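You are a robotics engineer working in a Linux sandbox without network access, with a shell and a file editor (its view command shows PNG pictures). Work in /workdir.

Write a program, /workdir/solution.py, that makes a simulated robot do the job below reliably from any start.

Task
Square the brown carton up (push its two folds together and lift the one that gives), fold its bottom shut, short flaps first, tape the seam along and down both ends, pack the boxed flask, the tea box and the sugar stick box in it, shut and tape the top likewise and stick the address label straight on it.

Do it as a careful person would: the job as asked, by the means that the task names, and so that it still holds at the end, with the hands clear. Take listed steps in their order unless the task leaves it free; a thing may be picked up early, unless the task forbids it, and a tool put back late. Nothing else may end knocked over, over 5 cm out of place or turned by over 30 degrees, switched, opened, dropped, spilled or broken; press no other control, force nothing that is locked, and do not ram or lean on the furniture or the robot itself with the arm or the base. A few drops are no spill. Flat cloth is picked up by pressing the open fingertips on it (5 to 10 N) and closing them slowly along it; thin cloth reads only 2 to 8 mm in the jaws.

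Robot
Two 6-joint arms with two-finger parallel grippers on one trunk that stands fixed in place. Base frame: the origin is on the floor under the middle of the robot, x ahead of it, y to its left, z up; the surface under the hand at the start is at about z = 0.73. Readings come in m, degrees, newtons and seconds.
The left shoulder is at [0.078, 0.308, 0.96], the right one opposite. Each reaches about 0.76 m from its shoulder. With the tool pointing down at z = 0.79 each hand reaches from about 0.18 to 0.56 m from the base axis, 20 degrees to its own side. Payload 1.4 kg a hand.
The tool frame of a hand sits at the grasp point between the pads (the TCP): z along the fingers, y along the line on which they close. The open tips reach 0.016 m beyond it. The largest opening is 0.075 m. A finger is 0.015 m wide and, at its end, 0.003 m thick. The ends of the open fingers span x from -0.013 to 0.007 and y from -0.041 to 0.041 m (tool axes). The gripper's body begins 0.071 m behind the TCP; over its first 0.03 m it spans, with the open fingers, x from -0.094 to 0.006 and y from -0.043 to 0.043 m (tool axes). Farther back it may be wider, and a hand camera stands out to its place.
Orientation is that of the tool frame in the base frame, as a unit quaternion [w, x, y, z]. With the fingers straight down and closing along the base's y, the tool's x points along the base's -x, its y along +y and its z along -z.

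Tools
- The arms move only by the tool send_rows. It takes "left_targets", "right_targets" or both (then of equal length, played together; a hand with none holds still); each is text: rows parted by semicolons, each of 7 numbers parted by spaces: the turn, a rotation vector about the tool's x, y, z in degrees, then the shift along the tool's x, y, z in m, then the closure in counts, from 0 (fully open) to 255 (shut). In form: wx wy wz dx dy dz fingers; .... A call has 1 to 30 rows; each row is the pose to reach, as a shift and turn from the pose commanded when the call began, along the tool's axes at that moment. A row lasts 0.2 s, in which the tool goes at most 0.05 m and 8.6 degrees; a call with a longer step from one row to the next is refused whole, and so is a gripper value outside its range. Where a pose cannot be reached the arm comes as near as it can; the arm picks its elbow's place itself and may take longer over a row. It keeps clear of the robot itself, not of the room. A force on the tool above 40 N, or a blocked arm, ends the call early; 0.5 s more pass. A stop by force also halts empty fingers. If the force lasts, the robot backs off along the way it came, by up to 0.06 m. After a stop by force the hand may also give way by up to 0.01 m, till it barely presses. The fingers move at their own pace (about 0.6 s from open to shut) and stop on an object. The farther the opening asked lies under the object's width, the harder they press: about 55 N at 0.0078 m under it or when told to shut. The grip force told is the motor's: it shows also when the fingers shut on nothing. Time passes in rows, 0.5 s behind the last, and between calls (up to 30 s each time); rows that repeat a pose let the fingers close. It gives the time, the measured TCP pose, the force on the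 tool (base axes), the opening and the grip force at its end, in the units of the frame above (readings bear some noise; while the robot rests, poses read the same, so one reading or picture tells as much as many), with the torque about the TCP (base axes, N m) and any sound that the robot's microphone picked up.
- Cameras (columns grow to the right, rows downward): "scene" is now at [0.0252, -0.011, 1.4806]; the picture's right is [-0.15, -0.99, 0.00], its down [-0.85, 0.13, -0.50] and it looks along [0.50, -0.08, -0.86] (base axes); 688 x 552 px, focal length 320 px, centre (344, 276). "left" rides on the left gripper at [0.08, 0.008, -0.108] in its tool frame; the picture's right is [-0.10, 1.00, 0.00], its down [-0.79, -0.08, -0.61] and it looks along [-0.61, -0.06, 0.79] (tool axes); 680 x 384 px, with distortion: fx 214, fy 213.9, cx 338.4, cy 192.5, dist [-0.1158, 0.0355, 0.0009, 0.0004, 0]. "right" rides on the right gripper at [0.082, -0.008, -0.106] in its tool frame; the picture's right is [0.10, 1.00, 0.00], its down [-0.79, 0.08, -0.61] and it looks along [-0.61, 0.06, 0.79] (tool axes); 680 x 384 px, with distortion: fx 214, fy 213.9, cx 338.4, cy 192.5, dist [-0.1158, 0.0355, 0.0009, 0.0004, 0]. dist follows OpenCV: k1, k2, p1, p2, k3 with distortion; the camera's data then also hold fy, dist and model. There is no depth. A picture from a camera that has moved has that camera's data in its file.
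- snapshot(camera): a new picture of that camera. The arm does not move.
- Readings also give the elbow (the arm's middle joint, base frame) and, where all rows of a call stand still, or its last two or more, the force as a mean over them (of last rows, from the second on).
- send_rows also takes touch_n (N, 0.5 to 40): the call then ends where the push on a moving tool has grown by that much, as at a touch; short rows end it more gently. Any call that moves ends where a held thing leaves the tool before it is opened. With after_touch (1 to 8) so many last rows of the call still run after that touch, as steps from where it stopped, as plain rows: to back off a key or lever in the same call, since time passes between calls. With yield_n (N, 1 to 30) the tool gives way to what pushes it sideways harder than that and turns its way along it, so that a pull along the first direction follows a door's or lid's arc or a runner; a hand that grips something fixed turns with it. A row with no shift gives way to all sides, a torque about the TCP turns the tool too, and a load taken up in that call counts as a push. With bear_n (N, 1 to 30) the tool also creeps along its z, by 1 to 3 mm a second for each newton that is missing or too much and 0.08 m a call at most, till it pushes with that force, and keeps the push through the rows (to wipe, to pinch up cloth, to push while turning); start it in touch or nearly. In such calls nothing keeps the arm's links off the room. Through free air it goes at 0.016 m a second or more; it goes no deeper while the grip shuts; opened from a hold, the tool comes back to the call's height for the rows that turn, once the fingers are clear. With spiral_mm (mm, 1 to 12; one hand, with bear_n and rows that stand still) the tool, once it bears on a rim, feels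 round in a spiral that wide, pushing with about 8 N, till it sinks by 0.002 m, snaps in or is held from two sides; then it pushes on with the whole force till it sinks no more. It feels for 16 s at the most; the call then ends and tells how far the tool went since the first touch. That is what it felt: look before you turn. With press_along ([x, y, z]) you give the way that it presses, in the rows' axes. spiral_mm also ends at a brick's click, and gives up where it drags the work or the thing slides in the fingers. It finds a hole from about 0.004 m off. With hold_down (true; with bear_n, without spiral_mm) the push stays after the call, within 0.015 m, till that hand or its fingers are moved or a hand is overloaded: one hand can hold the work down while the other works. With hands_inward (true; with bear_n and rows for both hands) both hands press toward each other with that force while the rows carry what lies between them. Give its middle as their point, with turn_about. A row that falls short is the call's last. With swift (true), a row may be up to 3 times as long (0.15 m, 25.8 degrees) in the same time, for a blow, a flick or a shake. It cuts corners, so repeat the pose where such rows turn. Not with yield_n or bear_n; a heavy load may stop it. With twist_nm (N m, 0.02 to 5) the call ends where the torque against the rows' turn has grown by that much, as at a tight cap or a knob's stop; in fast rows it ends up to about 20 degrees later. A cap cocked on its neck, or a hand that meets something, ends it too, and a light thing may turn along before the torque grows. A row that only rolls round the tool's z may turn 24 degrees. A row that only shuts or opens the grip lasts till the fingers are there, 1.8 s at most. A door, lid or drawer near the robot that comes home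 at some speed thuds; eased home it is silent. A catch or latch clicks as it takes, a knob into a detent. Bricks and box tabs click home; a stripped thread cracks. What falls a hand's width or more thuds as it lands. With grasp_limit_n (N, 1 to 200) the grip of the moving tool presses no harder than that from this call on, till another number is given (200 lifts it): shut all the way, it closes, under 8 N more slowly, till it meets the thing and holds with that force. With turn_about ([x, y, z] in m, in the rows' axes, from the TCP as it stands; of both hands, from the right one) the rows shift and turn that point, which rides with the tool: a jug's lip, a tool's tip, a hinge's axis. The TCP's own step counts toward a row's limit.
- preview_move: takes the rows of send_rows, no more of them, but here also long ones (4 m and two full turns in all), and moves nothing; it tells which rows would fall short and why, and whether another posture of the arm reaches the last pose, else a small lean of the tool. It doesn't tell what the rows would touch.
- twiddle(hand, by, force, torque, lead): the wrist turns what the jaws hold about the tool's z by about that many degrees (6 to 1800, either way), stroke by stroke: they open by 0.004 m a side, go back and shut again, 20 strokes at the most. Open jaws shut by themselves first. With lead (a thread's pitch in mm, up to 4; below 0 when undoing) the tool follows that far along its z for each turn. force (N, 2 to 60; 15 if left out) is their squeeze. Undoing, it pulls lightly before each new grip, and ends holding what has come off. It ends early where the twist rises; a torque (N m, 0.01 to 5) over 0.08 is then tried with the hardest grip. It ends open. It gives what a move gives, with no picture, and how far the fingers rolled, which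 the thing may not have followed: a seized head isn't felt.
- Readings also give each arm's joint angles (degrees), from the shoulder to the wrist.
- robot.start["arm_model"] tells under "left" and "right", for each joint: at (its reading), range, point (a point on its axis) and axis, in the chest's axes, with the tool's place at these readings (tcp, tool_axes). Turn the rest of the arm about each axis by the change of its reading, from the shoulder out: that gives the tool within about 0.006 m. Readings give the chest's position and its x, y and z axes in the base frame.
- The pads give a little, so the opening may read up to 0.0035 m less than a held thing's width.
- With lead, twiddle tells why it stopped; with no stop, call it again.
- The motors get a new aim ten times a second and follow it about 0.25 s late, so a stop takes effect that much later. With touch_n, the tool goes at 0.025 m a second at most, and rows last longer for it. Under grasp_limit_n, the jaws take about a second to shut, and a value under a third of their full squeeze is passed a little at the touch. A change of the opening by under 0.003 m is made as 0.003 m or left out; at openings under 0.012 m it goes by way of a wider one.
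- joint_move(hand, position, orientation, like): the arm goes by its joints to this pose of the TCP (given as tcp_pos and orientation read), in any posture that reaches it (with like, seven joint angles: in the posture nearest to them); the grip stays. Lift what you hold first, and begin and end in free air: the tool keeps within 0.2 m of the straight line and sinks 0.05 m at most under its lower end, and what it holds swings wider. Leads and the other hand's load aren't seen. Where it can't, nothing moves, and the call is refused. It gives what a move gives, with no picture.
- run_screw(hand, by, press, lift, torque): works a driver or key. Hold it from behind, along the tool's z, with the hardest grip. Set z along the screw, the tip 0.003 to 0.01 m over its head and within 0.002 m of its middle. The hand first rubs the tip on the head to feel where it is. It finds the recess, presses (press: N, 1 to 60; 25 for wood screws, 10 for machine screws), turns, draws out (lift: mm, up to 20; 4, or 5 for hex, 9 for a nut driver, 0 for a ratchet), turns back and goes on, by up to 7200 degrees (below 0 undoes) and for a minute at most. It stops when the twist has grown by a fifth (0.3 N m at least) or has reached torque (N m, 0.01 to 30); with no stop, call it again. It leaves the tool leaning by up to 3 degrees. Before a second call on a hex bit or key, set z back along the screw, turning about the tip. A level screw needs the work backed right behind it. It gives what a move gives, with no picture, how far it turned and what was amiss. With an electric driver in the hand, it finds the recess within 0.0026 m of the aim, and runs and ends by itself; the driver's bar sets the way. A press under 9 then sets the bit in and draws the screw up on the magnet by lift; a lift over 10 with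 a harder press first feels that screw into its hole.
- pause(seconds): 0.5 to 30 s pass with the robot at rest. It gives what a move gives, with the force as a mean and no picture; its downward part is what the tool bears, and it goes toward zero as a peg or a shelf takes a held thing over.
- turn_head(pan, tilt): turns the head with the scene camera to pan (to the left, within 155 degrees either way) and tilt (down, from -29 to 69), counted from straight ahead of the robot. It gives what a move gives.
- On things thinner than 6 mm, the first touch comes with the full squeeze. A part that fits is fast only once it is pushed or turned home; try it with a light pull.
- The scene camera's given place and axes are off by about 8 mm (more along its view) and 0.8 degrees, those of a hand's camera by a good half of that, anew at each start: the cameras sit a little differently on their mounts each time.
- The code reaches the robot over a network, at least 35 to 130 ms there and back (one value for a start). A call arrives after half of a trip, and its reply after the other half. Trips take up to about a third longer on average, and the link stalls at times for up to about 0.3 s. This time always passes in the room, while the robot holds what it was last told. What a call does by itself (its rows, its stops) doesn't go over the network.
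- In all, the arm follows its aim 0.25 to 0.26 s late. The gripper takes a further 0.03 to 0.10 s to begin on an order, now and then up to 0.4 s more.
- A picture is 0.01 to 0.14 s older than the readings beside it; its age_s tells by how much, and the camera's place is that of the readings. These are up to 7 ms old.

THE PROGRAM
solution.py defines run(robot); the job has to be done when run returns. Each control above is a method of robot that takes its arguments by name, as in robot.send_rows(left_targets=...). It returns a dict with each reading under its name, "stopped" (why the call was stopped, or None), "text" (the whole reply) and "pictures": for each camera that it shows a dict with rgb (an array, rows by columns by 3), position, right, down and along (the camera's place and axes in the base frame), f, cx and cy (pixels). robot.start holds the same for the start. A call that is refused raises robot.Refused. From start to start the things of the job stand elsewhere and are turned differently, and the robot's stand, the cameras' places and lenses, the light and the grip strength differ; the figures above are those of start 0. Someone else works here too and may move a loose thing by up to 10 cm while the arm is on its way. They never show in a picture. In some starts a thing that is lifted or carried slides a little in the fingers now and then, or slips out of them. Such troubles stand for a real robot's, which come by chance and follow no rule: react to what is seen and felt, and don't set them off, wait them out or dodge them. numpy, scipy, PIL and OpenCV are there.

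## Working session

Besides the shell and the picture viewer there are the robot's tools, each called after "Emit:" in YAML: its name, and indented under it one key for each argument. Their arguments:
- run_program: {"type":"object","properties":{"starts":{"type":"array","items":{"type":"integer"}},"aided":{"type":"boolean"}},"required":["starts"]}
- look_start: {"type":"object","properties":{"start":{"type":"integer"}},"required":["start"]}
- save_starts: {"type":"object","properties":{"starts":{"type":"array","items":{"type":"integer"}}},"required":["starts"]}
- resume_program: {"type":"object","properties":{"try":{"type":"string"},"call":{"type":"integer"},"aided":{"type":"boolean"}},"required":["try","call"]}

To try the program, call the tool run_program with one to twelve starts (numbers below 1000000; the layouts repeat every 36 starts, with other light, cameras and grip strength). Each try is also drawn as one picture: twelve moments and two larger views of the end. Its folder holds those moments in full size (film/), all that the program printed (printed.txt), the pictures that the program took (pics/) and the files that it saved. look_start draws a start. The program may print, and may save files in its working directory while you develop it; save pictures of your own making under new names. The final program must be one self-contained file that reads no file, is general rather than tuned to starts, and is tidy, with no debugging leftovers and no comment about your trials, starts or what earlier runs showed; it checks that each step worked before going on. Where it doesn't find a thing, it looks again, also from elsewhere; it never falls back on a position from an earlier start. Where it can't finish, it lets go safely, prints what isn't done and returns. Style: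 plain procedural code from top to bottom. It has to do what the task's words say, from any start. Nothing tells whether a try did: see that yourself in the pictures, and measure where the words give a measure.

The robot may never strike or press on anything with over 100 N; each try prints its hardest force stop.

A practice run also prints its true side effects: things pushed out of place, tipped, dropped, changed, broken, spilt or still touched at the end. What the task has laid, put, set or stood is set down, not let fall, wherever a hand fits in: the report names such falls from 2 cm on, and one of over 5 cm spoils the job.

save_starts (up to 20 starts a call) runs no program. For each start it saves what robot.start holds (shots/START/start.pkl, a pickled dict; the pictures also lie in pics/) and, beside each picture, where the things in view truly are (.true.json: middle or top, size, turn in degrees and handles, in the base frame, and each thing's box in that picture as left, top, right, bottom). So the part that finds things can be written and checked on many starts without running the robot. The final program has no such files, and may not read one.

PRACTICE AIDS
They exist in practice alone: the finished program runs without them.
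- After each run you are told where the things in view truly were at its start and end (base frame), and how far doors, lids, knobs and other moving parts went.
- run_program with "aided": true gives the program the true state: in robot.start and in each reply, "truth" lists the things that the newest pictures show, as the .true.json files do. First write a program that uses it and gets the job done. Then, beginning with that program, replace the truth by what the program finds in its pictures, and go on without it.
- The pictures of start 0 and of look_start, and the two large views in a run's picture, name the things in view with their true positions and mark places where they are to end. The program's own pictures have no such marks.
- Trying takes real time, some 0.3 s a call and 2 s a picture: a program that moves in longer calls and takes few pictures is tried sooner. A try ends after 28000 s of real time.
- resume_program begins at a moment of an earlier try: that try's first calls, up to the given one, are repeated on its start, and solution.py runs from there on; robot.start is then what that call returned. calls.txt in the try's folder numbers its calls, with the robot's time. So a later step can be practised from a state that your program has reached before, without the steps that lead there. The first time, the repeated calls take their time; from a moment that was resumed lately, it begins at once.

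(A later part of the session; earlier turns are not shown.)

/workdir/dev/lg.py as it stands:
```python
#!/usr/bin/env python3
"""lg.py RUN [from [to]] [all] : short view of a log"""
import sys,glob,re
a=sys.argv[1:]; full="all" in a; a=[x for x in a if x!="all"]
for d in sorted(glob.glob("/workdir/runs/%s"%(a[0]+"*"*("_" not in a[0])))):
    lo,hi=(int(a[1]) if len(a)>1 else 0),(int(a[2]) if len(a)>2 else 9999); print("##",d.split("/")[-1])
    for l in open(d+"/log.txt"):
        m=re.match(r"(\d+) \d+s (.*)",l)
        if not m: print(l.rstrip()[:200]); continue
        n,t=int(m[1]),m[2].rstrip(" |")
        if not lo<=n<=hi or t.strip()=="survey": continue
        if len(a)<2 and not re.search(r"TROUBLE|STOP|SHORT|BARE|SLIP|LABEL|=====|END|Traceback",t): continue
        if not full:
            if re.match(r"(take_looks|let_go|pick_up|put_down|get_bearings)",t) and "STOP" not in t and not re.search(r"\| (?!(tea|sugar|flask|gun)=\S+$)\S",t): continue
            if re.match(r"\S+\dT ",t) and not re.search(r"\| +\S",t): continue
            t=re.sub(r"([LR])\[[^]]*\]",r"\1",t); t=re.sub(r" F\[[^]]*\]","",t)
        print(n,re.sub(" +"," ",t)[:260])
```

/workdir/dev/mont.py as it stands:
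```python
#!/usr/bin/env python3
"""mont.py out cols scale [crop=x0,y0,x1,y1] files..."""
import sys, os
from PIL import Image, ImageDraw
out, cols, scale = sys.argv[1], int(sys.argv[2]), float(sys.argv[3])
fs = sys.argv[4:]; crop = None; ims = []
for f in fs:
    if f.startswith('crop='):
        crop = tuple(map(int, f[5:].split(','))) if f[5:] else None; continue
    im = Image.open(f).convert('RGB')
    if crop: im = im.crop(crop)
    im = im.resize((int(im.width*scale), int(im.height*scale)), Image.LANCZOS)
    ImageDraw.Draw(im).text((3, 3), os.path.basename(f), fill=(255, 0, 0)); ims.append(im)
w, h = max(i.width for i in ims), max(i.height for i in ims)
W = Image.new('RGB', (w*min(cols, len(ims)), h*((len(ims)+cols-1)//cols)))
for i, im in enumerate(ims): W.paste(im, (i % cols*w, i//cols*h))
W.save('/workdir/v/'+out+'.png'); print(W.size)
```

Emit:
run_program:
  starts: [22,5,10,4,7,19]
  aided: true

```text
start 22: the program ran to its end; ended at 991 s after 514 calls; force stops 0; side effects: none; picture: runs/101_start22/film.png
truly, at the start (base frame, m): brown carton middle [0.445, -0.163, 0.732], turned -85.0 degrees; boxed flask middle [0.38, 0.192, 0.757], turned -95.0 degrees; brown carton inside top [0.401, -0.167, 0.818], turned -85.0 degrees; tea box middle [0.498, 0.166, 0.751], turned -114.0 degrees; sugar stick box middle [0.627, 0.003, 0.747], turned 144.0 degrees; address label middle [0.614, 0.207, 0.805], turned -104.0 degrees; brown carton left bottom flap middle [0.353, -0.136, 0.739], turned to 0.0 degrees (shut 90.0, open 0.0); brown carton front bottom flap middle [0.352, -0.171, 0.732], turned to 0.0 degrees (shut 90.0, open 0.0); brown carton left wall middle [0.442, -0.128, 0.739], turned to 2.0 degrees (shut 90.0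, open 0.0); brown carton back bottom flap middle [0.366, -0.34, 0.742], turned to 0.0 degrees (shut 90.0, open 0.0); brown carton left top flap middle [0.532, -0.12, 0.739], turned to 0.0 degrees (shut 90.0, open 0.0); brown carton back wall middle [0.459, -0.332, 0.742], turned to 178.0 degrees (shut 90.0, open 0.0); brown carton front top flap middle [0.539, -0.155, 0.732], turned to 0.0 degrees (shut 90.0, open 0.0); brown carton back top flap middle [0.553, -0.324, 0.742], turned to 0.0 degrees (shut 90.0, open 0.0)
truly, at the end (base frame, m): brown carton middle [0.434, -0.225, 0.782], turned 150.0 degrees; brown carton inside top [0.477, -0.15, 0.738], turned 150.0 degrees; sugar stick box middle [0.504, -0.225, 0.755], turned 152.0 degrees; address label middle [0.491, -0.112, 0.835], turned -119.0 degrees; red tape gun middle [0.531, -0.544, 0.759], turned 14.0 degrees
truly, parts that move: brown carton left bottom flap turns from 90 (shut) to 0 (open) degrees: 0 at the start, -1 to 137.5 on the way, 89.8 at the end; brown carton front bottom flap turns from 90 (shut) to 0 (open) degrees: 0 at the start, -1.5 to 90.3 on the way, 90 at the end; brown carton left wall turns from 90 (shut) to 0 (open) degrees: 2 at the start, 2 to 103.6 on the way, 87.8 at the end; brown carton back bottom flap turns from 90 (shut) to 0 (open) degrees: 0 at the start, -7.7 to 90.3 on the way, 90 at the end; brown carton left top flap turns from 90 (shut) to 0 (open) degrees: 0 at the start, -2.8 to 115.1 on the way, 90 at the end; brown carton back wall turns from 90 (shut) to 0 (open) degrees: 178 at the start, 76.4 to 178 on the way, 92.2 at the end; brown carton front top flap turns from 90 (shut) to 0 (open) degrees: 0 at the start, -1.6 to 90.1 on the way, 90 at the end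; brown carton back top flap turns from 90 (shut) to 0 (open) degrees: 0 at the start, -1.5 to 90.3 on the way, 90.3 at the end
Trying to square the carton: stopped in row 6 (left hand): the held thing left the tool; the commanded pose is now the measured one.
The carton is packed, taped and labelled.

start 5: the program ran to its end; ended at 1261 s after 681 calls; force stops 0; side effects: sugar stick box was let fall 2 cm into its place; picture: runs/101_start5/film.png
truly, at the start (base frame, m): boxed flask middle [0.371, 0.077, 0.757], turned -84.0 degrees; brown carton inside top [0.427, -0.161, 0.818], turned -96.0 degrees; tea box middle [0.565, 0.171, 0.751], turned -99.0 degrees; sugar stick box middle [0.512, 0.023, 0.747], turned -8.0 degrees; address label middle [0.649, 0.028, 0.805], turned -103.0 degrees; brown carton front bottom flap middle [0.378, -0.156, 0.732], turned to 0.0 degrees (shut 90.0, open 0.0); brown carton left bottom flap middle [0.386, -0.121, 0.739], turned to 0.0 degrees (shut 90.0, open 0.0); brown carton back bottom flap middle [0.361, -0.325, 0.742], turned to 0.0 degrees (shut 90.0, open 0.0); brown carton left wall middle [0.475, -0.131, 0.739], turned to 2.0 degrees (shut 90.0, open 0.0); brown carton back wall middle [0.454, -0.335, 0.742], turned to 178.0 degrees (shut 90.0, open 0.0); brown carton left top flap middle [0.564, -0.14, 0.739], turned to 0.0 degrees (shut 90.0, open 0.0); brown carton front top flap middle [0.565, -0.175, 0.732], turned to 0.0 degrees (shut 90.0, open 0.0); brown carton back top flap middle [0.547, -0.344, 0.742], turned to 0.0 degrees (shut 90.0, open 0.0); label feeder middle [0.674, 0.022, 0.767], turned -103.0 degrees
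truly, at the end (base frame, m): brown carton middle [0.435, -0.239, 0.782], turned 157.0 degrees; sugar stick box middle [0.505, -0.231, 0.755], turned -21.0 degrees; address label middle [0.49, -0.118, 0.835], turned -114.0 degrees
truly, parts that move: brown carton front bottom flap turns from 90 (shut) to 0 (open) degrees: 0 at the start, 0 to 90.3 on the way, 90 at the end; brown carton left bottom flap turns from 90 (shut) to 0 (open) degrees: 0 at the start, -0.5 to 129.7 on the way, 89.8 at the end; brown carton back bottom flap turns from 90 (shut) to 0 (open) degrees: 0 at the start, -8.4 to 90.3 on the way, 90 at the end; brown carton left wall turns from 90 (shut) to 0 (open) degrees: 2 at the start, 2 to 105.6 on the way, 87.7 at the end; brown carton back wall turns from 90 (shut) to 0 (open) degrees: 178 at the start, 74.4 to 178 on the way, 92.3 at the end; brown carton left top flap turns from 90 (shut) to 0 (open) degrees: 0 at the start, -1.9 to 115 on the way, 89.9 at the end; brown carton front top flap turns from 90 (shut) to 0 (open) degrees: 0 at the start, -3.5 to 90.2 on the way, 90.2 at the end; brown carton back top flap turns from 90 (shut) to 0 (open) degrees: 0 at the start, -1.3 to 90.3 on the way, 90.2 at the end
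Starting the strip: the right hand doesn't get there.
Starting the strip: the right hand doesn't get there.
Starting the strip: the right hand doesn't get there.
Starting the strip: the right hand doesn't get there.
Trying to shut and tape the bottom: the strip can't be started.
Trying to shut and tape the top: stopped in row 17 (right hand): the held thing left the tool; the commanded pose is now the measured one.
The carton is packed, taped and labelled.

start 10: the program ran to its end; ended at 279 s after 152 calls; force stops 0; side effects: none; picture: runs/101_start10/film.png
truly, at the start (base frame, m): brown carton middle [0.296, -0.214, 0.732], turned -83.0 degrees; boxed flask middle [0.263, 0.082, 0.757], turned -78.0 degrees; brown carton inside top [0.252, -0.219, 0.818], turned -83.0 degrees; tea box middle [0.392, 0.043, 0.751], turned -12.0 degrees; sugar stick box middle [0.541, -0.094, 0.747], turned 30.0 degrees; address label middle [0.539, 0.059, 0.805], turned -86.0 degrees; brown carton left wall middle [0.292, -0.179, 0.739], turned to 2.0 degrees (shut 90.0, open 0.0); brown carton left top flap middle [0.381, -0.168, 0.739], turned to 0.0 degrees (shut 90.0, open 0.0); brown carton front top flap middle [0.389, -0.203, 0.732], turned to 0.0 degrees (shut 90.0, open 0.0); brown carton left bottom flap middle [0.203, -0.189, 0.739], turned to 0.0 degrees (shut 90.0, open 0.0); brown carton front bottom flap middle [0.203, -0.225, 0.732], turned to 0.0 degrees (shut 90.0, open 0.0); brown carton back wall middle [0.316, -0.382, 0.742], turned to 178.0 degrees (shut 90.0, open 0.0); brown carton back top flap middle [0.409, -0.372, 0.742], turned to 0.0 degrees (shut 90.0, open 0.0); brown carton back bottom flap middle [0.223,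 -0.393, 0.742], turned to 0.0 degrees (shut 90.0, open 0.0); label feeder middle [0.565, 0.061, 0.767], turned -86.0 degrees
truly, at the end (base frame, m): brown carton middle [0.296, -0.214, 0.736], turned -83.0 degrees; boxed flask middle [0.316, 0.187, 0.757], turned -46.0 degrees; brown carton inside top [0.252, -0.222, 0.823], turned -83.0 degrees; tea box middle [0.578, 0.222, 0.751], turned -33.0 degrees; sugar stick box middle [0.45, 0.204, 0.747], turned 103.0 degrees; address label middle [0.539, 0.059, 0.805], turned -86.0 degrees; brown carton back bottom flap middle [0.223, -0.394, 0.74], turned to 0.0 degrees (shut 90.0, open 0.0); brown carton back wall middle [0.316, -0.383, 0.74], turned to 178.0 degrees (shut 90.0, open 0.0); red tape gun middle [0.422, -0.506, 0.766], turned 63.0 degrees; brown carton back top flap middle [0.409, -0.372, 0.74], turned to 0.4 degrees (shut 90.0, open 0.0); brown carton front bottom flap middle [0.203, -0.225, 0.736], turned to 0.0 degrees (shut 90.0, open 0.0)
truly, parts that move: brown carton left wall turns from 90 (shut) to 0 (open) degrees: 2 at the start, 2 to 2 on the way, 2 at the end; brown carton left top flap turns from 90 (shut) to 0 (open) degrees: 0 at the start, 0 to 0 on the way, 0 at the end; brown carton front top flap turns from 90 (shut) to 0 (open) degrees: 0 at the start, 0 to 0 on the way, 0 at the end; brown carton left bottom flap turns from 90 (shut) to 0 (open) degrees: 0 at the start, 0 to 0 on the way, 0 at the end; brown carton front bottom flap turns from 90 (shut) to 0 (open) degrees: 0 at the start, 0 to 0 on the way, 0 at the end; brown carton back wall turns from 90 (shut) to 0 (open) degrees: 178 at the start, 178 to 178 on the way, 178 at the end; brown carton back top flap turns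 from 90 (shut) to 0 (open) degrees: 0 at the start, 0 to 0.4 on the way, 0.4 at the end; brown carton back bottom flap turns from 90 (shut) to 0 (open) degrees: 0 at the start, 0 to 0 on the way, 0 at the end
Trying to square the carton: the carton was moved.
Trying to stand it bottom up: the carton isn't seen.
Trying to shut and tape the bottom: the left hand doesn't get there.
Drawing the left hand back: the left arm doesn't reach.
Trying to shut and tape the bottom: the left hand doesn't get there.
Drawing the left hand back: the left arm doesn't reach.
Trying to shut and tape the bottom: the left hand doesn't get there.
Drawing the left hand back: the left arm doesn't reach.
Not done: shut and tape the bottom, lay it on its end, stand it upright, pack the flask, pack the tea, pack the sugar, shut and tape the top, put the gun back, stick the label on.

start 4: the program ran to its end; ended at 1109 s after 585 calls; force stops 0; side effects: none; picture: runs/101_start4/film.png
truly, at the start (base frame, m): boxed flask middle [0.274, 0.046, 0.757], turned -90.0 degrees; brown carton inside top [0.403, -0.241, 0.818], turned -108.0 degrees; tea box middle [0.39, 0.109, 0.751], turned 17.0 degrees; sugar stick box middle [0.439, -0.071, 0.747], turned -12.0 degrees; address label middle [0.536, 0.096, 0.805], turned -121.0 degrees; brown carton front bottom flap middle [0.356, -0.226, 0.732], turned to 0.0 degrees (shut 90.0, open 0.0); brown carton left bottom flap middle [0.371, -0.193, 0.739], turned to 0.0 degrees (shut 90.0, open 0.0); brown carton back bottom flap middle [0.302, -0.387, 0.742], turned to 0.0 degrees (shut 90.0, open 0.0); brown carton right bottom flap middle [0.295, -0.421, 0.735], turned to -0.0 degrees (shut 90.0, open 0.0);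 brown carton left wall middle [0.456, -0.222, 0.739], turned to 2.0 degrees (shut 90.0, open 0.0); brown carton back wall middle [0.391, -0.416, 0.742], turned to 178.0 degrees (shut 90.0, open 0.0); brown carton front top flap middle [0.534, -0.285, 0.732], turned to 0.0 degrees (shut 90.0, open 0.0); brown carton left top flap middle [0.541, -0.25, 0.739], turned to 0.0 degrees (shut 90.0, open 0.0); brown carton back top flap middle [0.48, -0.446, 0.742], turned to 0.0 degrees (shut 90.0, open 0.0)
truly, at the end (base frame, m): brown carton middle [0.398, -0.222, 0.782], turned 147.0 degrees; brown carton inside top [0.445, -0.149, 0.738], turned 147.0 degrees; sugar stick box middle [0.461, -0.23, 0.755], turned -30.0 degrees; address label middle [0.536, 0.096, 0.805], turned -120.0 degrees; red tape gun middle [0.426, -0.484, 0.759], turned 66.0 degrees
truly, parts that move: brown carton front bottom flap turns from 90 (shut) to 0 (open) degrees: 0 at the start, -1 to 90.3 on the way, 90 at the end; brown carton left bottom flap turns from 90 (shut) to 0 (open) degrees: 0 at the start, 0 to 121.8 on the way, 89.8 at the end; brown carton back bottom flap turns from 90 (shut) to 0 (open) degrees: 0 at the start, -8.9 to 90.3 on the way, 90 at the end; brown carton right bottom flap turns from 90 (shut) to 0 (open) degrees: -0 at the start, -0 to 118.9 on the way, 89.7 at the end; brown carton left wall turns from 90 (shut) to 0 (open) degrees: 2 at the start, 2 to 103.7 on the way, 90.1 at the end; brown carton back wall turns from 90 (shut) to 0 (open) degrees: 178 at the start, 76.3 to 178 on the way, 89.9 at the end; brown carton front top flap turns from 90 (shut) to 0 (open) degrees: 0 at the start, -2.9 to 90.3 on the way, 90.2 at the end; brown carton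 left top flap turns from 90 (shut) to 0 (open) degrees: 0 at the start, -4.8 to 112.6 on the way, 90 at the end
Trying to square the carton: the sugar was moved.
Trying to shut and tape the top: the tape has a gap.
Trying to shut and tape the top: the tape has a gap.
Trying to shut and tape the top: the tape has a gap.
Not done: shut and tape the top, put the gun back, stick the label on.

start 7: the program ran to its end; ended at 1080 s after 570 calls; force stops 0; side effects: none; picture: runs/101_start7/film.png
truly, at the start (base frame, m): brown carton middle [0.433, -0.155, 0.732], turned -85.0 degrees; boxed flask middle [0.375, 0.236, 0.757], turned 98.0 degrees; brown carton inside top [0.388, -0.159, 0.818], turned -85.0 degrees; tea box middle [0.51, 0.205, 0.751], turned 96.0 degrees; sugar stick box middle [0.418, 0.051, 0.747], turned 24.0 degrees; address label middle [0.653, 0.177, 0.805], turned -79.0 degrees; brown carton left bottom flap middle [0.34, -0.128, 0.739], turned to 0.0 degrees (shut 90.0, open 0.0); brown carton front bottom flap middle [0.339, -0.163, 0.732], turned to 0.0 degrees (shut 90.0, open 0.0); brown carton left wall middle [0.429, -0.12, 0.739], turned to 2.0 degrees (shut 90.0, open 0.0); brown carton back bottom flap middle [0.354, -0.332, 0.742], turned to 0.0 degrees (shut 90.0, open 0.0); brown carton back wall middle [0.448, -0.324, 0.742], turned to 178.0 degrees (shut 90.0, open 0.0); brown carton left top flap middle [0.519, -0.111, 0.739], turned to 0.0 degrees (shut 90.0, open 0.0); brown carton front top flap middle [0.526, -0.146, 0.732], turned to 0.0 degrees (shut 90.0, open 0.0); brown carton back top flap middle [0.541, -0.315, 0.742], turned to 0.0 degrees (shut 90.0, open 0.0)
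truly, at the end (base frame, m): brown carton middle [0.422, -0.228, 0.782], turned 147.0 degrees; brown carton inside top [0.468, -0.155, 0.738], turned 147.0 degrees; sugar stick box middle [0.493, -0.235, 0.755], turned -32.0 degrees; address label middle [0.653, 0.177, 0.805], turned -79.0 degrees; red tape gun middle [0.424, -0.505, 0.759], turned 55.0 degrees
truly, parts that move: brown carton left bottom flap turns from 90 (shut) to 0 (open) degrees: 0 at the start, -0.4 to 124.1 on the way, 89.7 at the end; brown carton front bottom flap turns from 90 (shut) to 0 (open) degrees: 0 at the start, -1.1 to 90.2 on the way, 90 at the end; brown carton left wall turns from 90 (shut) to 0 (open) degrees: 2 at the start, 2 to 105.8 on the way, 88.5 at the end; brown carton back bottom flap turns from 90 (shut) to 0 (open) degrees: 0 at the start, -7.7 to 90.3 on the way, 90 at the end; brown carton back wall turns from 90 (shut) to 0 (open) degrees: 178 at the start, 74.2 to 178 on the way, 91.5 at the end; brown carton left top flap turns from 90 (shut) to 0 (open) degrees: 0 at the start, -5.5 to 111.9 on the way, 90 at the end; brown carton front top flap turns from 90 (shut) to 0 (open) degrees: 0 at the start, -2.2 to 90.3 on the way, 90.2 at the end; brown carton back top flap turns from 90 (shut) to 0 (open) degrees: 0 at the start, -1.7 to 90.3 on the way, 90.3 at the end
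Trying to shut and tape the top: the tape has a gap.
Trying to shut and tape the top: the tape has a gap.
Trying to shut and tape the top: the tape has a gap.
Not done: shut and tape the top, put the gun back, stick the label on.

start 19: the program ran to its end; ended at 121 s after 60 calls; force stops 0; side effects: wp sugar was dropped, not set down; sugar stick box was let fall 6 cm into its place; picture: runs/101_start19/film.png
truly, at the start (base frame, m): brown carton middle [0.433, -0.255, 0.732], turned -88.0 degrees; boxed flask middle [0.329, 0.039, 0.757], turned -86.0 degrees; brown carton inside top [0.389, -0.257, 0.818], turned -88.0 degrees; tea box middle [0.446, 0.152, 0.751], turned 112.0 degrees; sugar stick box middle [0.445, -0.055, 0.747], turned 18.0 degrees; address label middle [0.581, -0.009, 0.805], turned -71.0 degrees; brown carton left bottom flap middle [0.342, -0.224, 0.739], turned to 0.0 degrees (shut 90.0, open 0.0); brown carton front bottom flap middle [0.34, -0.259, 0.732], turned to 0.0 degrees (shut 90.0, open 0.0); brown carton left wall middle [0.432, -0.22, 0.739], turned to 2.0 degrees (shut 90.0, open 0.0); brown carton back bottom flap middle [0.346, -0.429, 0.742], turned to 0.0 degrees (shut 90.0, open 0.0); brown carton back wall middle [0.44, -0.425, 0.742], turned to 178.0 degrees (shut 90.0, open 0.0); brown carton left top flap middle [0.522, -0.217, 0.739], turned to 0.0 degrees (shut 90.0, open 0.0); brown carton front top flap middle [0.527, -0.252, 0.732], turned to 0.0 degrees (shut 90.0, open 0.0); brown carton back top flap middle [0.534, -0.422, 0.742], turned to 0.0 degrees (shut 90.0, open 0.0); label feeder middle [0.605, -0.001, 0.767], turned -71.0 degrees
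truly, at the end (base frame, m): brown carton middle [0.433, -0.255, 0.732], turned -88.0 degrees; boxed flask middle [0.329, 0.039, 0.757], turned -86.0 degrees; brown carton inside top [0.389, -0.257, 0.818], turned -88.0 degrees; tea box middle [0.483, 0.103, 0.751], turned 113.0 degrees; sugar stick box middle [0.455, -0.022, 0.747], turned -26.0 degrees; address label middle [0.581, -0.009, 0.805], turned -71.0 degrees; brown carton back bottom flap middle [0.346, -0.429, 0.742], turned to 0.0 degrees (shut 90.0, open 0.0); brown carton back wall middle [0.44, -0.425, 0.742], turned to 178.0 degrees (shut 90.0, open 0.0); brown carton front bottom flap middle [0.34, -0.259, 0.732], turned to 0.0 degrees (shut 90.0, open 0.0); brown carton left bottom flap middle [0.342, -0.224, 0.739], turned to 0.0 degrees (shut 90.0, open 0.0); brown carton back top flap middle [0.534, -0.422, 0.742], turned to 0.0 degrees (shut 90.0, open 0.0); red tape gun middle [0.524, -0.675, 0.759], turned 1.0 degrees
truly, parts that move: brown carton left bottom flap turns from 90 (shut) to 0 (open) degrees: 0 at the start, 0 to 0 on the way, 0 at the end; brown carton front bottom flap turns from 90 (shut) to 0 (open) degrees: 0 at the start, 0 to 0 on the way, 0 at the end; brown carton left wall turns from 90 (shut) to 0 (open) degrees: 2 at the start, 2 to 2 on the way, 2 at the end; brown carton back bottom flap turns from 90 (shut) to 0 (open) degrees: 0 at the start, 0 to 0 on the way, 0 at the end; brown carton back wall turns from 90 (shut) to 0 (open) degrees: 178 at the start, 178 to 178 on the way, 178 at the end; brown carton left top flap turns from 90 (shut) to 0 (open) degrees: 0 at the start, 0 to 0 on the way, 0 at the end; brown carton front top flap turns from 90 (shut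) to 0 (open) degrees: 0 at the start, 0 to 0 on the way, 0 at the end; brown carton back top flap turns from 90 (shut) to 0 (open) degrees: 0 at the start, 0 to 0 on the way, 0 at the end
Trying to square the carton: stopped in row 8 (left hand): the held thing left the tool; the commanded pose is now the measured one.
Trying to square the carton: the left hand doesn't get there.
Trying to square the carton: the sugar was moved.
Not done: square the carton, stand it bottom up, shut and tape the bottom, lay it on its end, stand it upright, pack the flask, pack the tea, pack the sugar, shut and tape the top, put the gun back, stick the label on.
```

```bash
cd /workdir; for s in 4 7; do echo == $s; python3 dev/lg.py 101_start$s; done
```

```text
== 4
## 101_start4
0 ===== 0 find the things real 0s
30 ===== 1 square the carton real 43s
35 TROUBLE pick_up:959 the sugar was moved
37 ===== 1 square the carton real 80s
118 ===== 2 stand it bottom up real 234s
130 ===== 3 shut and tape the bottom real 270s
204  SLIP [2,0,0] -2.2 err[6,-2,-4] tilt 90.1 err[7,0,-3] tilt 92.3 true 91
252  BARE 0
254  BARE 2
255 ===== 4 lay it on its end real 625s
271 ===== 5 stand it upright real 665s
283 ===== 6 pack the flask real 703s
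302 ===== 7 pack the tea real 751s
321 ===== 8 pack the sugar real 802s
340 ===== 9 shut and tape the top real 846s
399  SLIP [1,0,3] -1.8 err[2,-5,-5] tilt 90.2 err[5,-1,-4] tilt 92.1 true 91
445  BARE 0
447  BARE 32
448 TROUBLE shut_and_tape:1691 the tape has a gap
450 ===== 9 shut and tape the top real 1213s
467  SLIP [2,0,1] -2.0 err[2,-2,-5] tilt 90.0 err[3,0,-3] tilt 92.0 true 91
513  BARE 0
515  BARE 34
516 TROUBLE shut_and_tape:1691 the tape has a gap
518 ===== 9 shut and tape the top real 1405s
535  SLIP [-2,0,0] 0.5 err[3,-1,0] tilt 90.0 err[3,-1,-2] tilt 89.5 true 89
581  BARE 0
583  BARE 30
584 TROUBLE shut_and_tape:1691 the tape has a gap
585 END real 1592s
== 7
## 101_start7
0 ===== 0 find the things real 0s
30 ===== 1 square the carton real 43s
82 ===== 2 stand it bottom up real 189s
94 ===== 3 shut and tape the bottom real 214s
171  SLIP [1,0,4] -1.1 err[5,-5,-4] tilt 90.2 err[7,0,-3] tilt 91.3 true 91
222  BARE 0
224  BARE 0
225 ===== 4 lay it on its end real 590s
241 ===== 5 stand it upright real 624s
253 ===== 6 pack the flask real 650s
276 ===== 7 pack the tea real 692s
295 ===== 8 pack the sugar real 739s
314 ===== 9 shut and tape the top real 782s
372  SLIP [0,0,3] -2.0 err[4,-3,-3] tilt 89.8 err[6,1,-3] tilt 91.7 true 90
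419  BARE 0
421  BARE 22
422 TROUBLE shut_and_tape:1691 the tape has a gap
424 ===== 9 shut and tape the top real 1151s
449  SLIP [0,0,6] -1.3 err[4,-6,-2] tilt 90.2 err[8,0,-2] tilt 91.5 true 91
498  BARE 0
500  BARE 12
501 TROUBLE shut_and_tape:1691 the tape has a gap
503 ===== 9 shut and tape the top real 1351s
519  SLIP [0,0,-1] -6.5 err[2,-5,-1] tilt 89.8 err[5,-1,-2] tilt 96.4 true 96
566  BARE 0
568  BARE 20
569 TROUBLE shut_and_tape:1691 the tape has a gap
570 END real 1540s
```

```bash
cd /workdir; python3 dev/mont.py a 3 0.9 crop=100,0,580,300 runs/101_start4/dbg/{254,447,515}_right*.jpg runs/101_start7/dbg/{224,421,500}_right*.jpg; python3 dev/lg.py 101_start4 398 440 | cut -c1-200
```

```text
(1296, 540)
## 101_start4
398 start_strip:1557T |L e[-5,-2,-5] r1 o44.6 |R e[-1,1,2] r0 o21.9 | gun=[622,-259,948,89,91]
399  SLIP [1,0,3] -1.8 err[2,-5,-5] tilt 90.2 err[5,-1,-4] tilt 92.1 true 91
400 start_strip:1559 |L e[-5,-2,-5] r1 o44.6 |R e[0,-1,-6] r1 o21.9 | gun=[609,-260,918,179,89]
401 start_strip:1562 |L e[-5,-2,-5] r1 o44.6 |R e[0,1,4] r1 o21.9 ro[-137,1,-56] | gun=[596,-251,930,-65,89] rip
402 start_strip:1564 |L e[-5,-2,-5] r1 o44.6 |R e[1,0,6] r1 o21.9 ro[-139,2,-19] | gun=[592,-250,967,-40,90] rip
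403 mount_edge:1581 |L e[-5,-2,-5] r1 o44.3 |R e[-25,24,3] r10 o21.9 ro[-71,5,3] | gun=[551,-215,983,153,90] rip
404 mount_edge:1586 |L e[-5,-2,-5] r1 o44.4 |R e[-8,6,-10] r3 o21.9 ro[-56,-7,3] | gun=[511,-202,992,-48,88]
405 run_strip:1595 |L e[-5,-2,-5] r1 o44.4 |R e[-8,2,-9] r3 o21.9 ro[-64,-7,3] | gun=[517,-204,992,-52,88] rip
406 run_strip:1595 |L e[-5,-2,-5] r1 o44.4 |R e[-9,2,-10] r3 o21.9 ro[-69,-3,3] | gun=[524,-204,992,-52,88]
407 run_strip:1595 |L e[-5,-2,-5] r1 o44.4 |R e[-8,3,-10] r3 o21.9 ro[-74,-1,3] | gun=[530,-204,992,-53,88] rip
408 run_strip:1595 |L e[-5,-2,-5] r1 o44.4 |R e[-9,4,-10] r3 o21.9 ro[-78,0,3] | gun=[534,-206,992,-54,88]
409 run_strip:1595 |L e[-5,-2,-5] r1 o44.4 |R e[-9,4,-10] r3 o21.9 ro[-84,0,2] | gun=[539,-209,992,-54,88]
410 run_strip:1595 |L e[-5,-2,-5] r1 o44.4 |R e[-8,4,-11] r4 o21.9 ro[-91,0,2] | gun=[545,-212,992,-56,88]
411 run_strip:1595 |L e[-5,-2,-5] r1 o44.4 |R e[-9,4,-10] r3 o21.9 ro[-97,0,3] | gun=[549,-215,992,-54,88] rip
412 run_strip:1595 |L e[-5,-2,-5] r1 o44.4 |R e[-9,5,-10] r3 o21.9 ro[-102,1,3] | gun=[554,-218,992,-55,88]
413 run_strip:1595 |L e[-5,-2,-5] r1 o44.4 |R e[-9,4,-10] r3 o21.9 ro[-108,0,2] | gun=[559,-221,992,-54,88]
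414 run_strip:1595 |L e[-5,-2,-5] r1 o44.4 |R e[-10,4,-10] r3 o21.9 ro[-113,0,2] | gun=[563,-224,992,-54,88] rip
415 run_strip:1595 |L e[-5,-2,-5] r1 o44.4 |R e[-9,4,-10] r4 o21.9 ro[-119,-1,2] | gun=[568,-228,992,-56,88]
416 run_strip:1599 |L e[-5,-2,-5] r1 o44.4 |R e[-7,2,-9] r3 o21.9 ro[-44,0,3] | gun=[505,-190,992,-53,88] rip,rip
417 run_strip:1600 |L e[-5,-2,-5] r1 o44.4 |R e[-7,1,-9] r3 o21.9 ro[-5,-1,3] | gun=[467,-167,994,-46,88] rip
418 run_strip:1602 |L e[1,2,-5] r1 o0.0 |R e[-7,1,-9] r3 o21.9
419 run_strip:1605 |R e[-5,1,-7] r2 o21.9 ro[32,3,4] | gun=[413,-130,997,-37,88] rip
420 run_strip:1605 |R e[-5,1,-5] r2 o21.9 ro[58,3,5] | gun=[362,-100,994,-34,88] rip
421 run_strip:1605 |R e[-4,0,-3] r2 o21.9 ro[98,1,6] | gun=[306,-64,986,-33,88] rip
422 run_strip:1607 |L e[1,-1,6] r1 o0.0 |R e[-4,1,-3] r2 o21.9
423 run_strip:1608 |L e[-1,4,8] r1 o0.0 |R e[-5,1,-3] r2 o21.9
424 end_strip:1619 |L e[-1,4,8] r1 o0.0 |R e[-2,0,-2] r1 o21.9 ro[107,2,6] | gun=[291,-55,982,-33,89]
425 end_strip:1619 |L e[-1,4,8] r1 o0.0 |R e[-10,-2,-26] r6 o21.9 ro[128,-15,-22] | gun=[273,-52,956,-36,84]
426 end_strip:1620 |L e[-1,4,8] r1 o0.0 |R e[6,-8,3] r3 o21.9 ro[120,2,-32] | gun=[272,-35,937,-34,89] rip
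427 end_strip:1624 |L e[-1,4,8] r1 o0.0 |R e[5,-8,1] r3 o21.9 ro[120,0,-28] | gun=[271,-36,941,-34,89]
428 end_strip:1624 |L e[-1,4,8] r1 o0.0 |R e[5,-8,0] r3 o21.9 ro[120,-1,-23] | gun=[271,-37,946,-35,88]
429 end_strip:1624 |L e[-1,4,8] r1 o0.0 |R e[5,-8,0] r3 o21.9 ro[120,0,-17] | gun=[271,-37,953,-35,88] rip
430 end_strip:1628 |L e[-1,4,8] r1 o0.0 |R e[5,-8,-1] r3 o21.9 ro[120,-1,-63] | gun=[272,-35,904,-35,88] rip,snap,rip
431 end_strip:1629 |L e[-1,4,8] r1 o0.0 |R e[4,2,14] r4 o21.9 ro[126,23,-52] | gun=[315,-53,934,-30,91] snap
432 end_strip:1630 |L e[-1,4,8] r1 o0.0 |R e[-1,-2,0] r1 o21.9 ro[158,-5,-30] | gun=[281,-60,958,-36,89]
433 end_strip:1631 |L e[-1,4,8] r1 o0.0 |R e[-2,-1,1] r1 o21.9 ro[158,-1,42] | gun=[302,-73,1031,-38,88]
434 run_strip:1611 |L e[0,-2,-1] r1 o0.0 |R e[-2,-2,1] r1 o21.9
```

View /workdir/v/a.png

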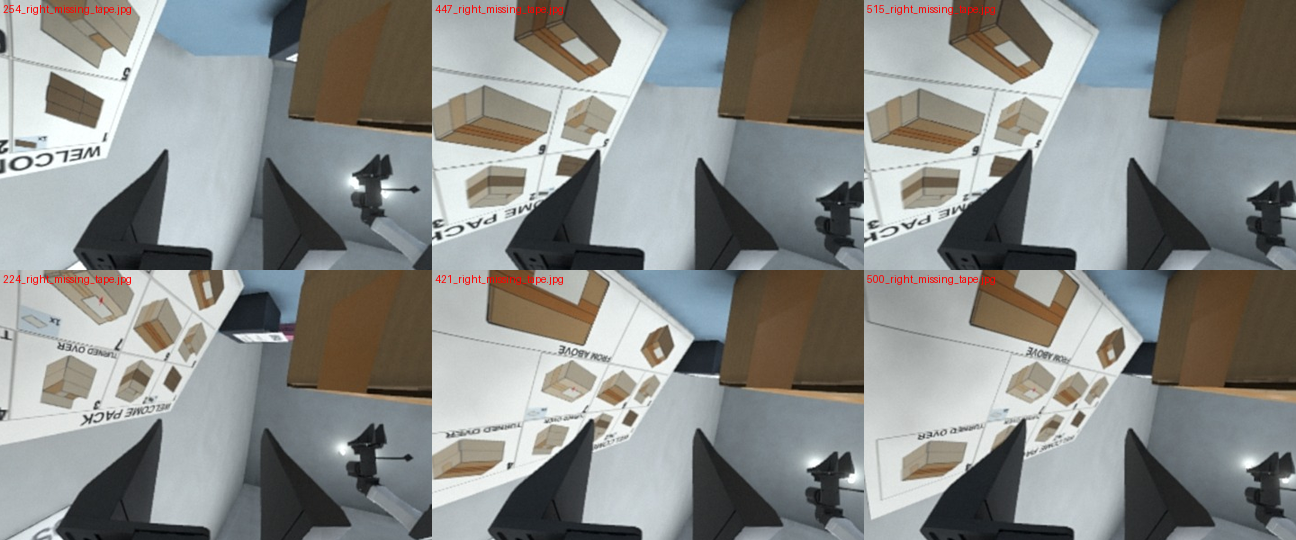

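```bash
cd /workdir; cat dev/S.py; cat dev/tp.py; sed -n 1,140p src/2_vision.py
```

```text
"""offline access to the source"""
import types, glob, pickle, json, cv2, numpy as np
from cam import load
from V import sheet, draw
def source(): return "".join(open(f).read() for f in sorted(glob.glob("/workdir/src/[0-9]_*.py")))
def mod():
    N = types.ModuleType("N"); exec(compile(source(), "src", "exec"), N.__dict__); return N
class Still:
    """a robot that shows given pictures"""
    def __init__(s, last, files): s.start = last; s.files = files
    def snapshot(s, camera): return dict(s.start, pictures={camera: load(s.files[camera])})
    def turn_head(s, **k): pass
def replay(N, file):
    camera, picture, state, truth = pickle.load(open(file, "rb")); st, arms, things, plan, *done = pickle.loads(state); N.DONE.clear(); N.DONE.update(*done)
    picture = dict(picture, rgb=cv2.imdecode(picture["rgb"], 1))
    class R:
        def snapshot(s, camera): return {"pictures": {camera: picture}}
    for d, new in ((N.STATE, st), (N.ARMS, arms), (N.THINGS, things), (N.PLAN, plan)): d.clear(); d.update(new)
    N.STATE["robot"] = R(); return camera, truth
"""tp.py RUN:CALL,.. : enlarged carton crops from saved looks"""
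from S import *
import sys
N=mod(); ims=[]
for arg in sys.argv[1:]:
    run,_,ks=arg.partition(":")
    for k in ks.split(","):
        cam,T=replay(N,f"/workdir/runs/{run}/dbg/look_{int(k):03d}.pkl"); v=N.look(cam); box=N.on_rim(N.STATE["form"],N.THINGS["carton"])
        r=70 if cam=="scene" else 130
        u=np.clip(N.project(v,box[0]-.02*N.Z-(cam!="scene")*.1235*N.heading(box[1]+90)).astype(int),r,np.array(v["rgb"].shape[1::-1])-r)
        im=cv2.resize(v["rgb"][u[1]-r:u[1]+r,u[0]-r:u[0]+r],(350,350),interpolation=cv2.INTER_CUBIC); cv2.putText(im,run[4:]+":"+k,(3,14),0,.45,(255,255,0)); ims.append(im)
while len(ims)%4: ims.append(ims[0]*0)
cv2.imwrite("/workdir/v/a.png",np.vstack([np.hstack(ims[i:i+4]) for i in range(0,len(ims),4)])[...,::-1])
# ---------------------------------------------------------------- pictures

# Colours are logarithms of red/green and blue/green, counted from the table's.
NEUTRAL = (0.18, -0.13)
BROWN = (0.38, -0.43)
PLATE = block((0.039, 0, 0.87), (0.238, 0.856, 0))
FINGERS = [np.array(part) / 1000 for part in (
    [[5.6, -38.3, 16], [4.2, -41.2, 16], [-6.1, -37.5, 13.6], [-39.5, -37.5, -32.6], [7, -43.9, -12.8]],
    [[-39.5, -37.5, -32.6], [7, -43.9, -12.8], [7, -64.1, -61.7]],
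    [[5, 37.7, 16], [4.8, 40.1, 16], [-7.4, 37.5, 14.9], [-39.7, 37.5, -36], [7, 43.9, -13.2]],
    [[-39.7, 37.5, -36], [7, 43.9, -13.2], [7, 59.4, -50.5], [7, 59.5, -70]])]


def project(view, points):
    d = (points - view["position"]) @ view["axes"]
    return view["middle"] + view["f"] * d[..., :2] / np.maximum(d[..., 2:], 0.02)


def on_level(view, pixels, z):
    rays = np.c_[(pixels - view["middle"]) / view["f"], np.ones(len(pixels))] @ view["axes"].T
    return view["position"] + rays * (z - view["position"][2]) / rays[:, 2:]


def corrected(view, error):
    """The view of a camera that is shifted and turned on its mount."""
    return dict(view, position=view["position"] + view["axes"] @ error[:3], axes=view["axes"] @ Rotation.from_rotvec(error[3:]).as_matrix())


def carried(view, old, new):
    """The view of a camera that rides along from one pose of the tool to another."""
    R = new[1] @ old[1].T
    return dict(view, position=new[0] + R @ (view["position"] - old[0]), axes=R @ view["axes"])


def develop(picture, camera):
    """A picture without distortion and its colours, where the robot's readings place it."""
    rgb = np.asarray(picture["rgb"])
    if picture.get("dist") is not None:
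        lens = np.array([[picture["f"], 0, picture["cx"]], [0, picture["fy"], picture["cy"]], [0, 0, 1]])
        rgb = cv2.undistort(rgb, lens, np.array(picture["dist"], float))
    light = np.log(cv2.GaussianBlur(rgb.astype(np.float32), (0, 0), 0.7) + 1)
    colour = np.dstack([light[..., 0] - light[..., 1], light[..., 2] - light[..., 1], light[..., 1]])
    if camera not in STATE["table colour"]:
        bright = colour[colour[..., 2] > np.percentile(colour[..., 2], 30)]
        blueness = bright[:, 1] - bright[:, 0]
        STATE["table colour"][camera] = np.median(bright[blueness > np.percentile(blueness, 95) - 0.08], axis=0)
    return {"rgb": rgb, "colour": colour - STATE["table colour"][camera], "f": picture["f"], "position": np.array(picture["position"]),
            "axes": np.column_stack([picture[k] for k in ("right", "down", "along")]),
            "middle": np.array([picture["cx"], picture["cy"]]) - 0.5, "print": 7 if camera == "scene" else 31}


def look(camera="scene"):
    """A new picture, from where the camera truly is, with the parts marked that the robot hides."""
    picture = STATE["robot"].snapshot(camera=camera)["pictures"][camera]
    view = corrected(develop(picture, camera), STATE["mount"][camera])
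    if camera in HANDS:
        view = carried(view, read_pose(camera), pose(camera))
    arms = np.zeros(view["rgb"].shape[:2], np.uint8)
    for hand in HANDS:
        middles, radii = present_body(hand)
        middles, radii = np.vstack([middles, np.linspace(root(hand), middles[0], 6)]), np.r_[radii, np.full(6, 0.06)]
        for pixel, depth, radius in zip(project(view, middles), (middles - view["position"]) @ view["axes"][:, 2], radii):
            if depth > 0.05:
                cv2.circle(arms, (int(pixel[0]), int(pixel[1])), int(view["f"] * (radius + 0.02) / depth), 1, -1)
    grey = (distance(view, NEUTRAL) < 0.13) | (view["colour"][..., 2] < -1.6)
    solid = cv2.morphologyEx((grey * arms).astype(np.uint8), cv2.MORPH_OPEN, np.ones((4, 4)))
    if camera == "scene":
        solid |= outline(view, [PLATE])
    return dict(view, hidden=cv2.dilate(solid, np.ones((5, 5))) > 0)


def distance(view, colour):
    return np.hypot(view["colour"][..., 0] - colour[0], view["colour"][..., 1] - colour[1])


def tinted(view, colour):
    """Evidence for a colour: +1 on it, -1 on the table and on grey, NaN on other colours and behind the arms."""
    length = np.hypot(*colour)
    along = view["colour"][..., :2] @ colour / length
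    aside = view["colour"][..., :2] @ (colour[1], -colour[0]) / length
    other = (np.abs(aside) > 0.16 + 0.1 * length) & (distance(view, NEUTRAL) > 0.13)
    evidence = np.where(distance(view, NEUTRAL) < 0.06, -1, np.clip(2 * along / length - 1, -1, 1))
    return np.where(other | view["hidden"], np.nan, evidence).astype(np.float32)


def without_print(evidence, width):
    """Evidence for a convex thing with the print and the glare on it left out; these may cut it by this width."""
    patches = cv2.morphologyEx(cv2.morphologyEx((evidence > 0).astype(np.uint8), cv2.MORPH_OPEN, np.ones((3, 3))), cv2.MORPH_CLOSE, np.ones((width, width)))
    for contour in cv2.findContours(patches, cv2.RETR_EXTERNAL, cv2.CHAIN_APPROX_SIMPLE)[0]:
        hull = cv2.convexHull(contour)
        if cv2.contourArea(hull) < 1.7 * cv2.contourArea(contour):
            cv2.fillConvexPoly(patches, hull, 1)
    return np.where((cv2.erode(patches, np.ones((5, 5))) > 0) & ~(evidence > 0.5), 0.5, evidence)


def in_front(view, points):
    return ((points - view["position"]) @ view["axes"][:, 2]).min() > 0.03


def outline(view, parts):
    mask = np.zeros(view["rgb"].shape[:2], np.uint8)
    for part in parts:
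        if in_front(view, part):
            cv2.fillConvexPoly(mask, cv2.convexHull(np.round(16 * project(view, part)).astype(np.int32)), 1, shift=4)
    return mask


def edge_points(view, parts, evidence, reach):
    """Where the evidence steps down near the outline of the parts: the two corners of each edge, the place between
    them, the outward direction and the pixel."""
    uv, first, spots = project(view, np.concatenate(parts)), 0, [np.zeros((0, 3))]
    for part in parts:
        hull = first + cv2.convexHull(uv[first:first + len(part)].astype(np.float32), returnPoints=False)[:, 0]
        first += len(part)
        for i, j in zip(hull, np.roll(hull, -1)) if in_front(view, part) else ():
            count = min(int(np.linalg.norm(uv[j] - uv[i]) / 2.5), 60)
            spots.append(np.c_[np.full(count, i), np.full(count, j), (np.arange(count) + 0.5) / max(count, 1)])
    i, j, part = np.concatenate(spots).T
    i, j, part = i.astype(int), j.astype(int), part[:, None]
    along = (uv[j] - uv[i]) / np.linalg.norm(uv[j] - uv[i], axis=1)[:, None]
    out = along[:, ::-1] * [1, -1]
    at = uv[i] + part * (uv[j] - uv[i])
    outer = map_coordinates(outline(view, parts), (at + 1.8 * out).T[::-1], order=0, cval=1) == 0
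    i, j, part, along, out, at = (a[outer] for a in (i, j, part, along, out, at))
    offsets = np.arange(-reach - 2, reach + 2.1, 0.25)
    across = at[:, None] + offsets[:, None] * out[:, None]
    line = np.mean([map_coordinates(evidence, (across + k * along[:, None]).T[::-1], order=1, cval=np.nan).T for k in (-1, 0, 1)], axis=0)
    step = np.nan_to_num(sum(line[:, 8 - k:len(offsets) - 8 - k] - line[:, 8 + k:len(offsets) - 8 + k] for k in (2, 4, 6, 8)) / 8)
    best = (step * (1 - 0.3 * (offsets[8:-8] / reach) ** 2)).argmax(1)
    keep = (step.max(1) > 0.3) & (best > 0) & (best < step.shape[1] - 1)
    return [a[keep] for a in (i, j, part, out, at + offsets[8 + best][:, None] * out)]


def fit(scenes, guess, spread, reaches=(10, 6, 3, 2)):
    """Moves a model till its outline lies on the steps of the evidence. scenes(x) gives, for each picture, the view,
    the model's convex parts and the evidence. Returns x and how many points of the outline agree with it."""
    x, spread = np.array(guess, float), np.array(spread, float)
    for reach in reaches:
        found = [edge_points(*scene, reach) for scene in scenes(x)]
```

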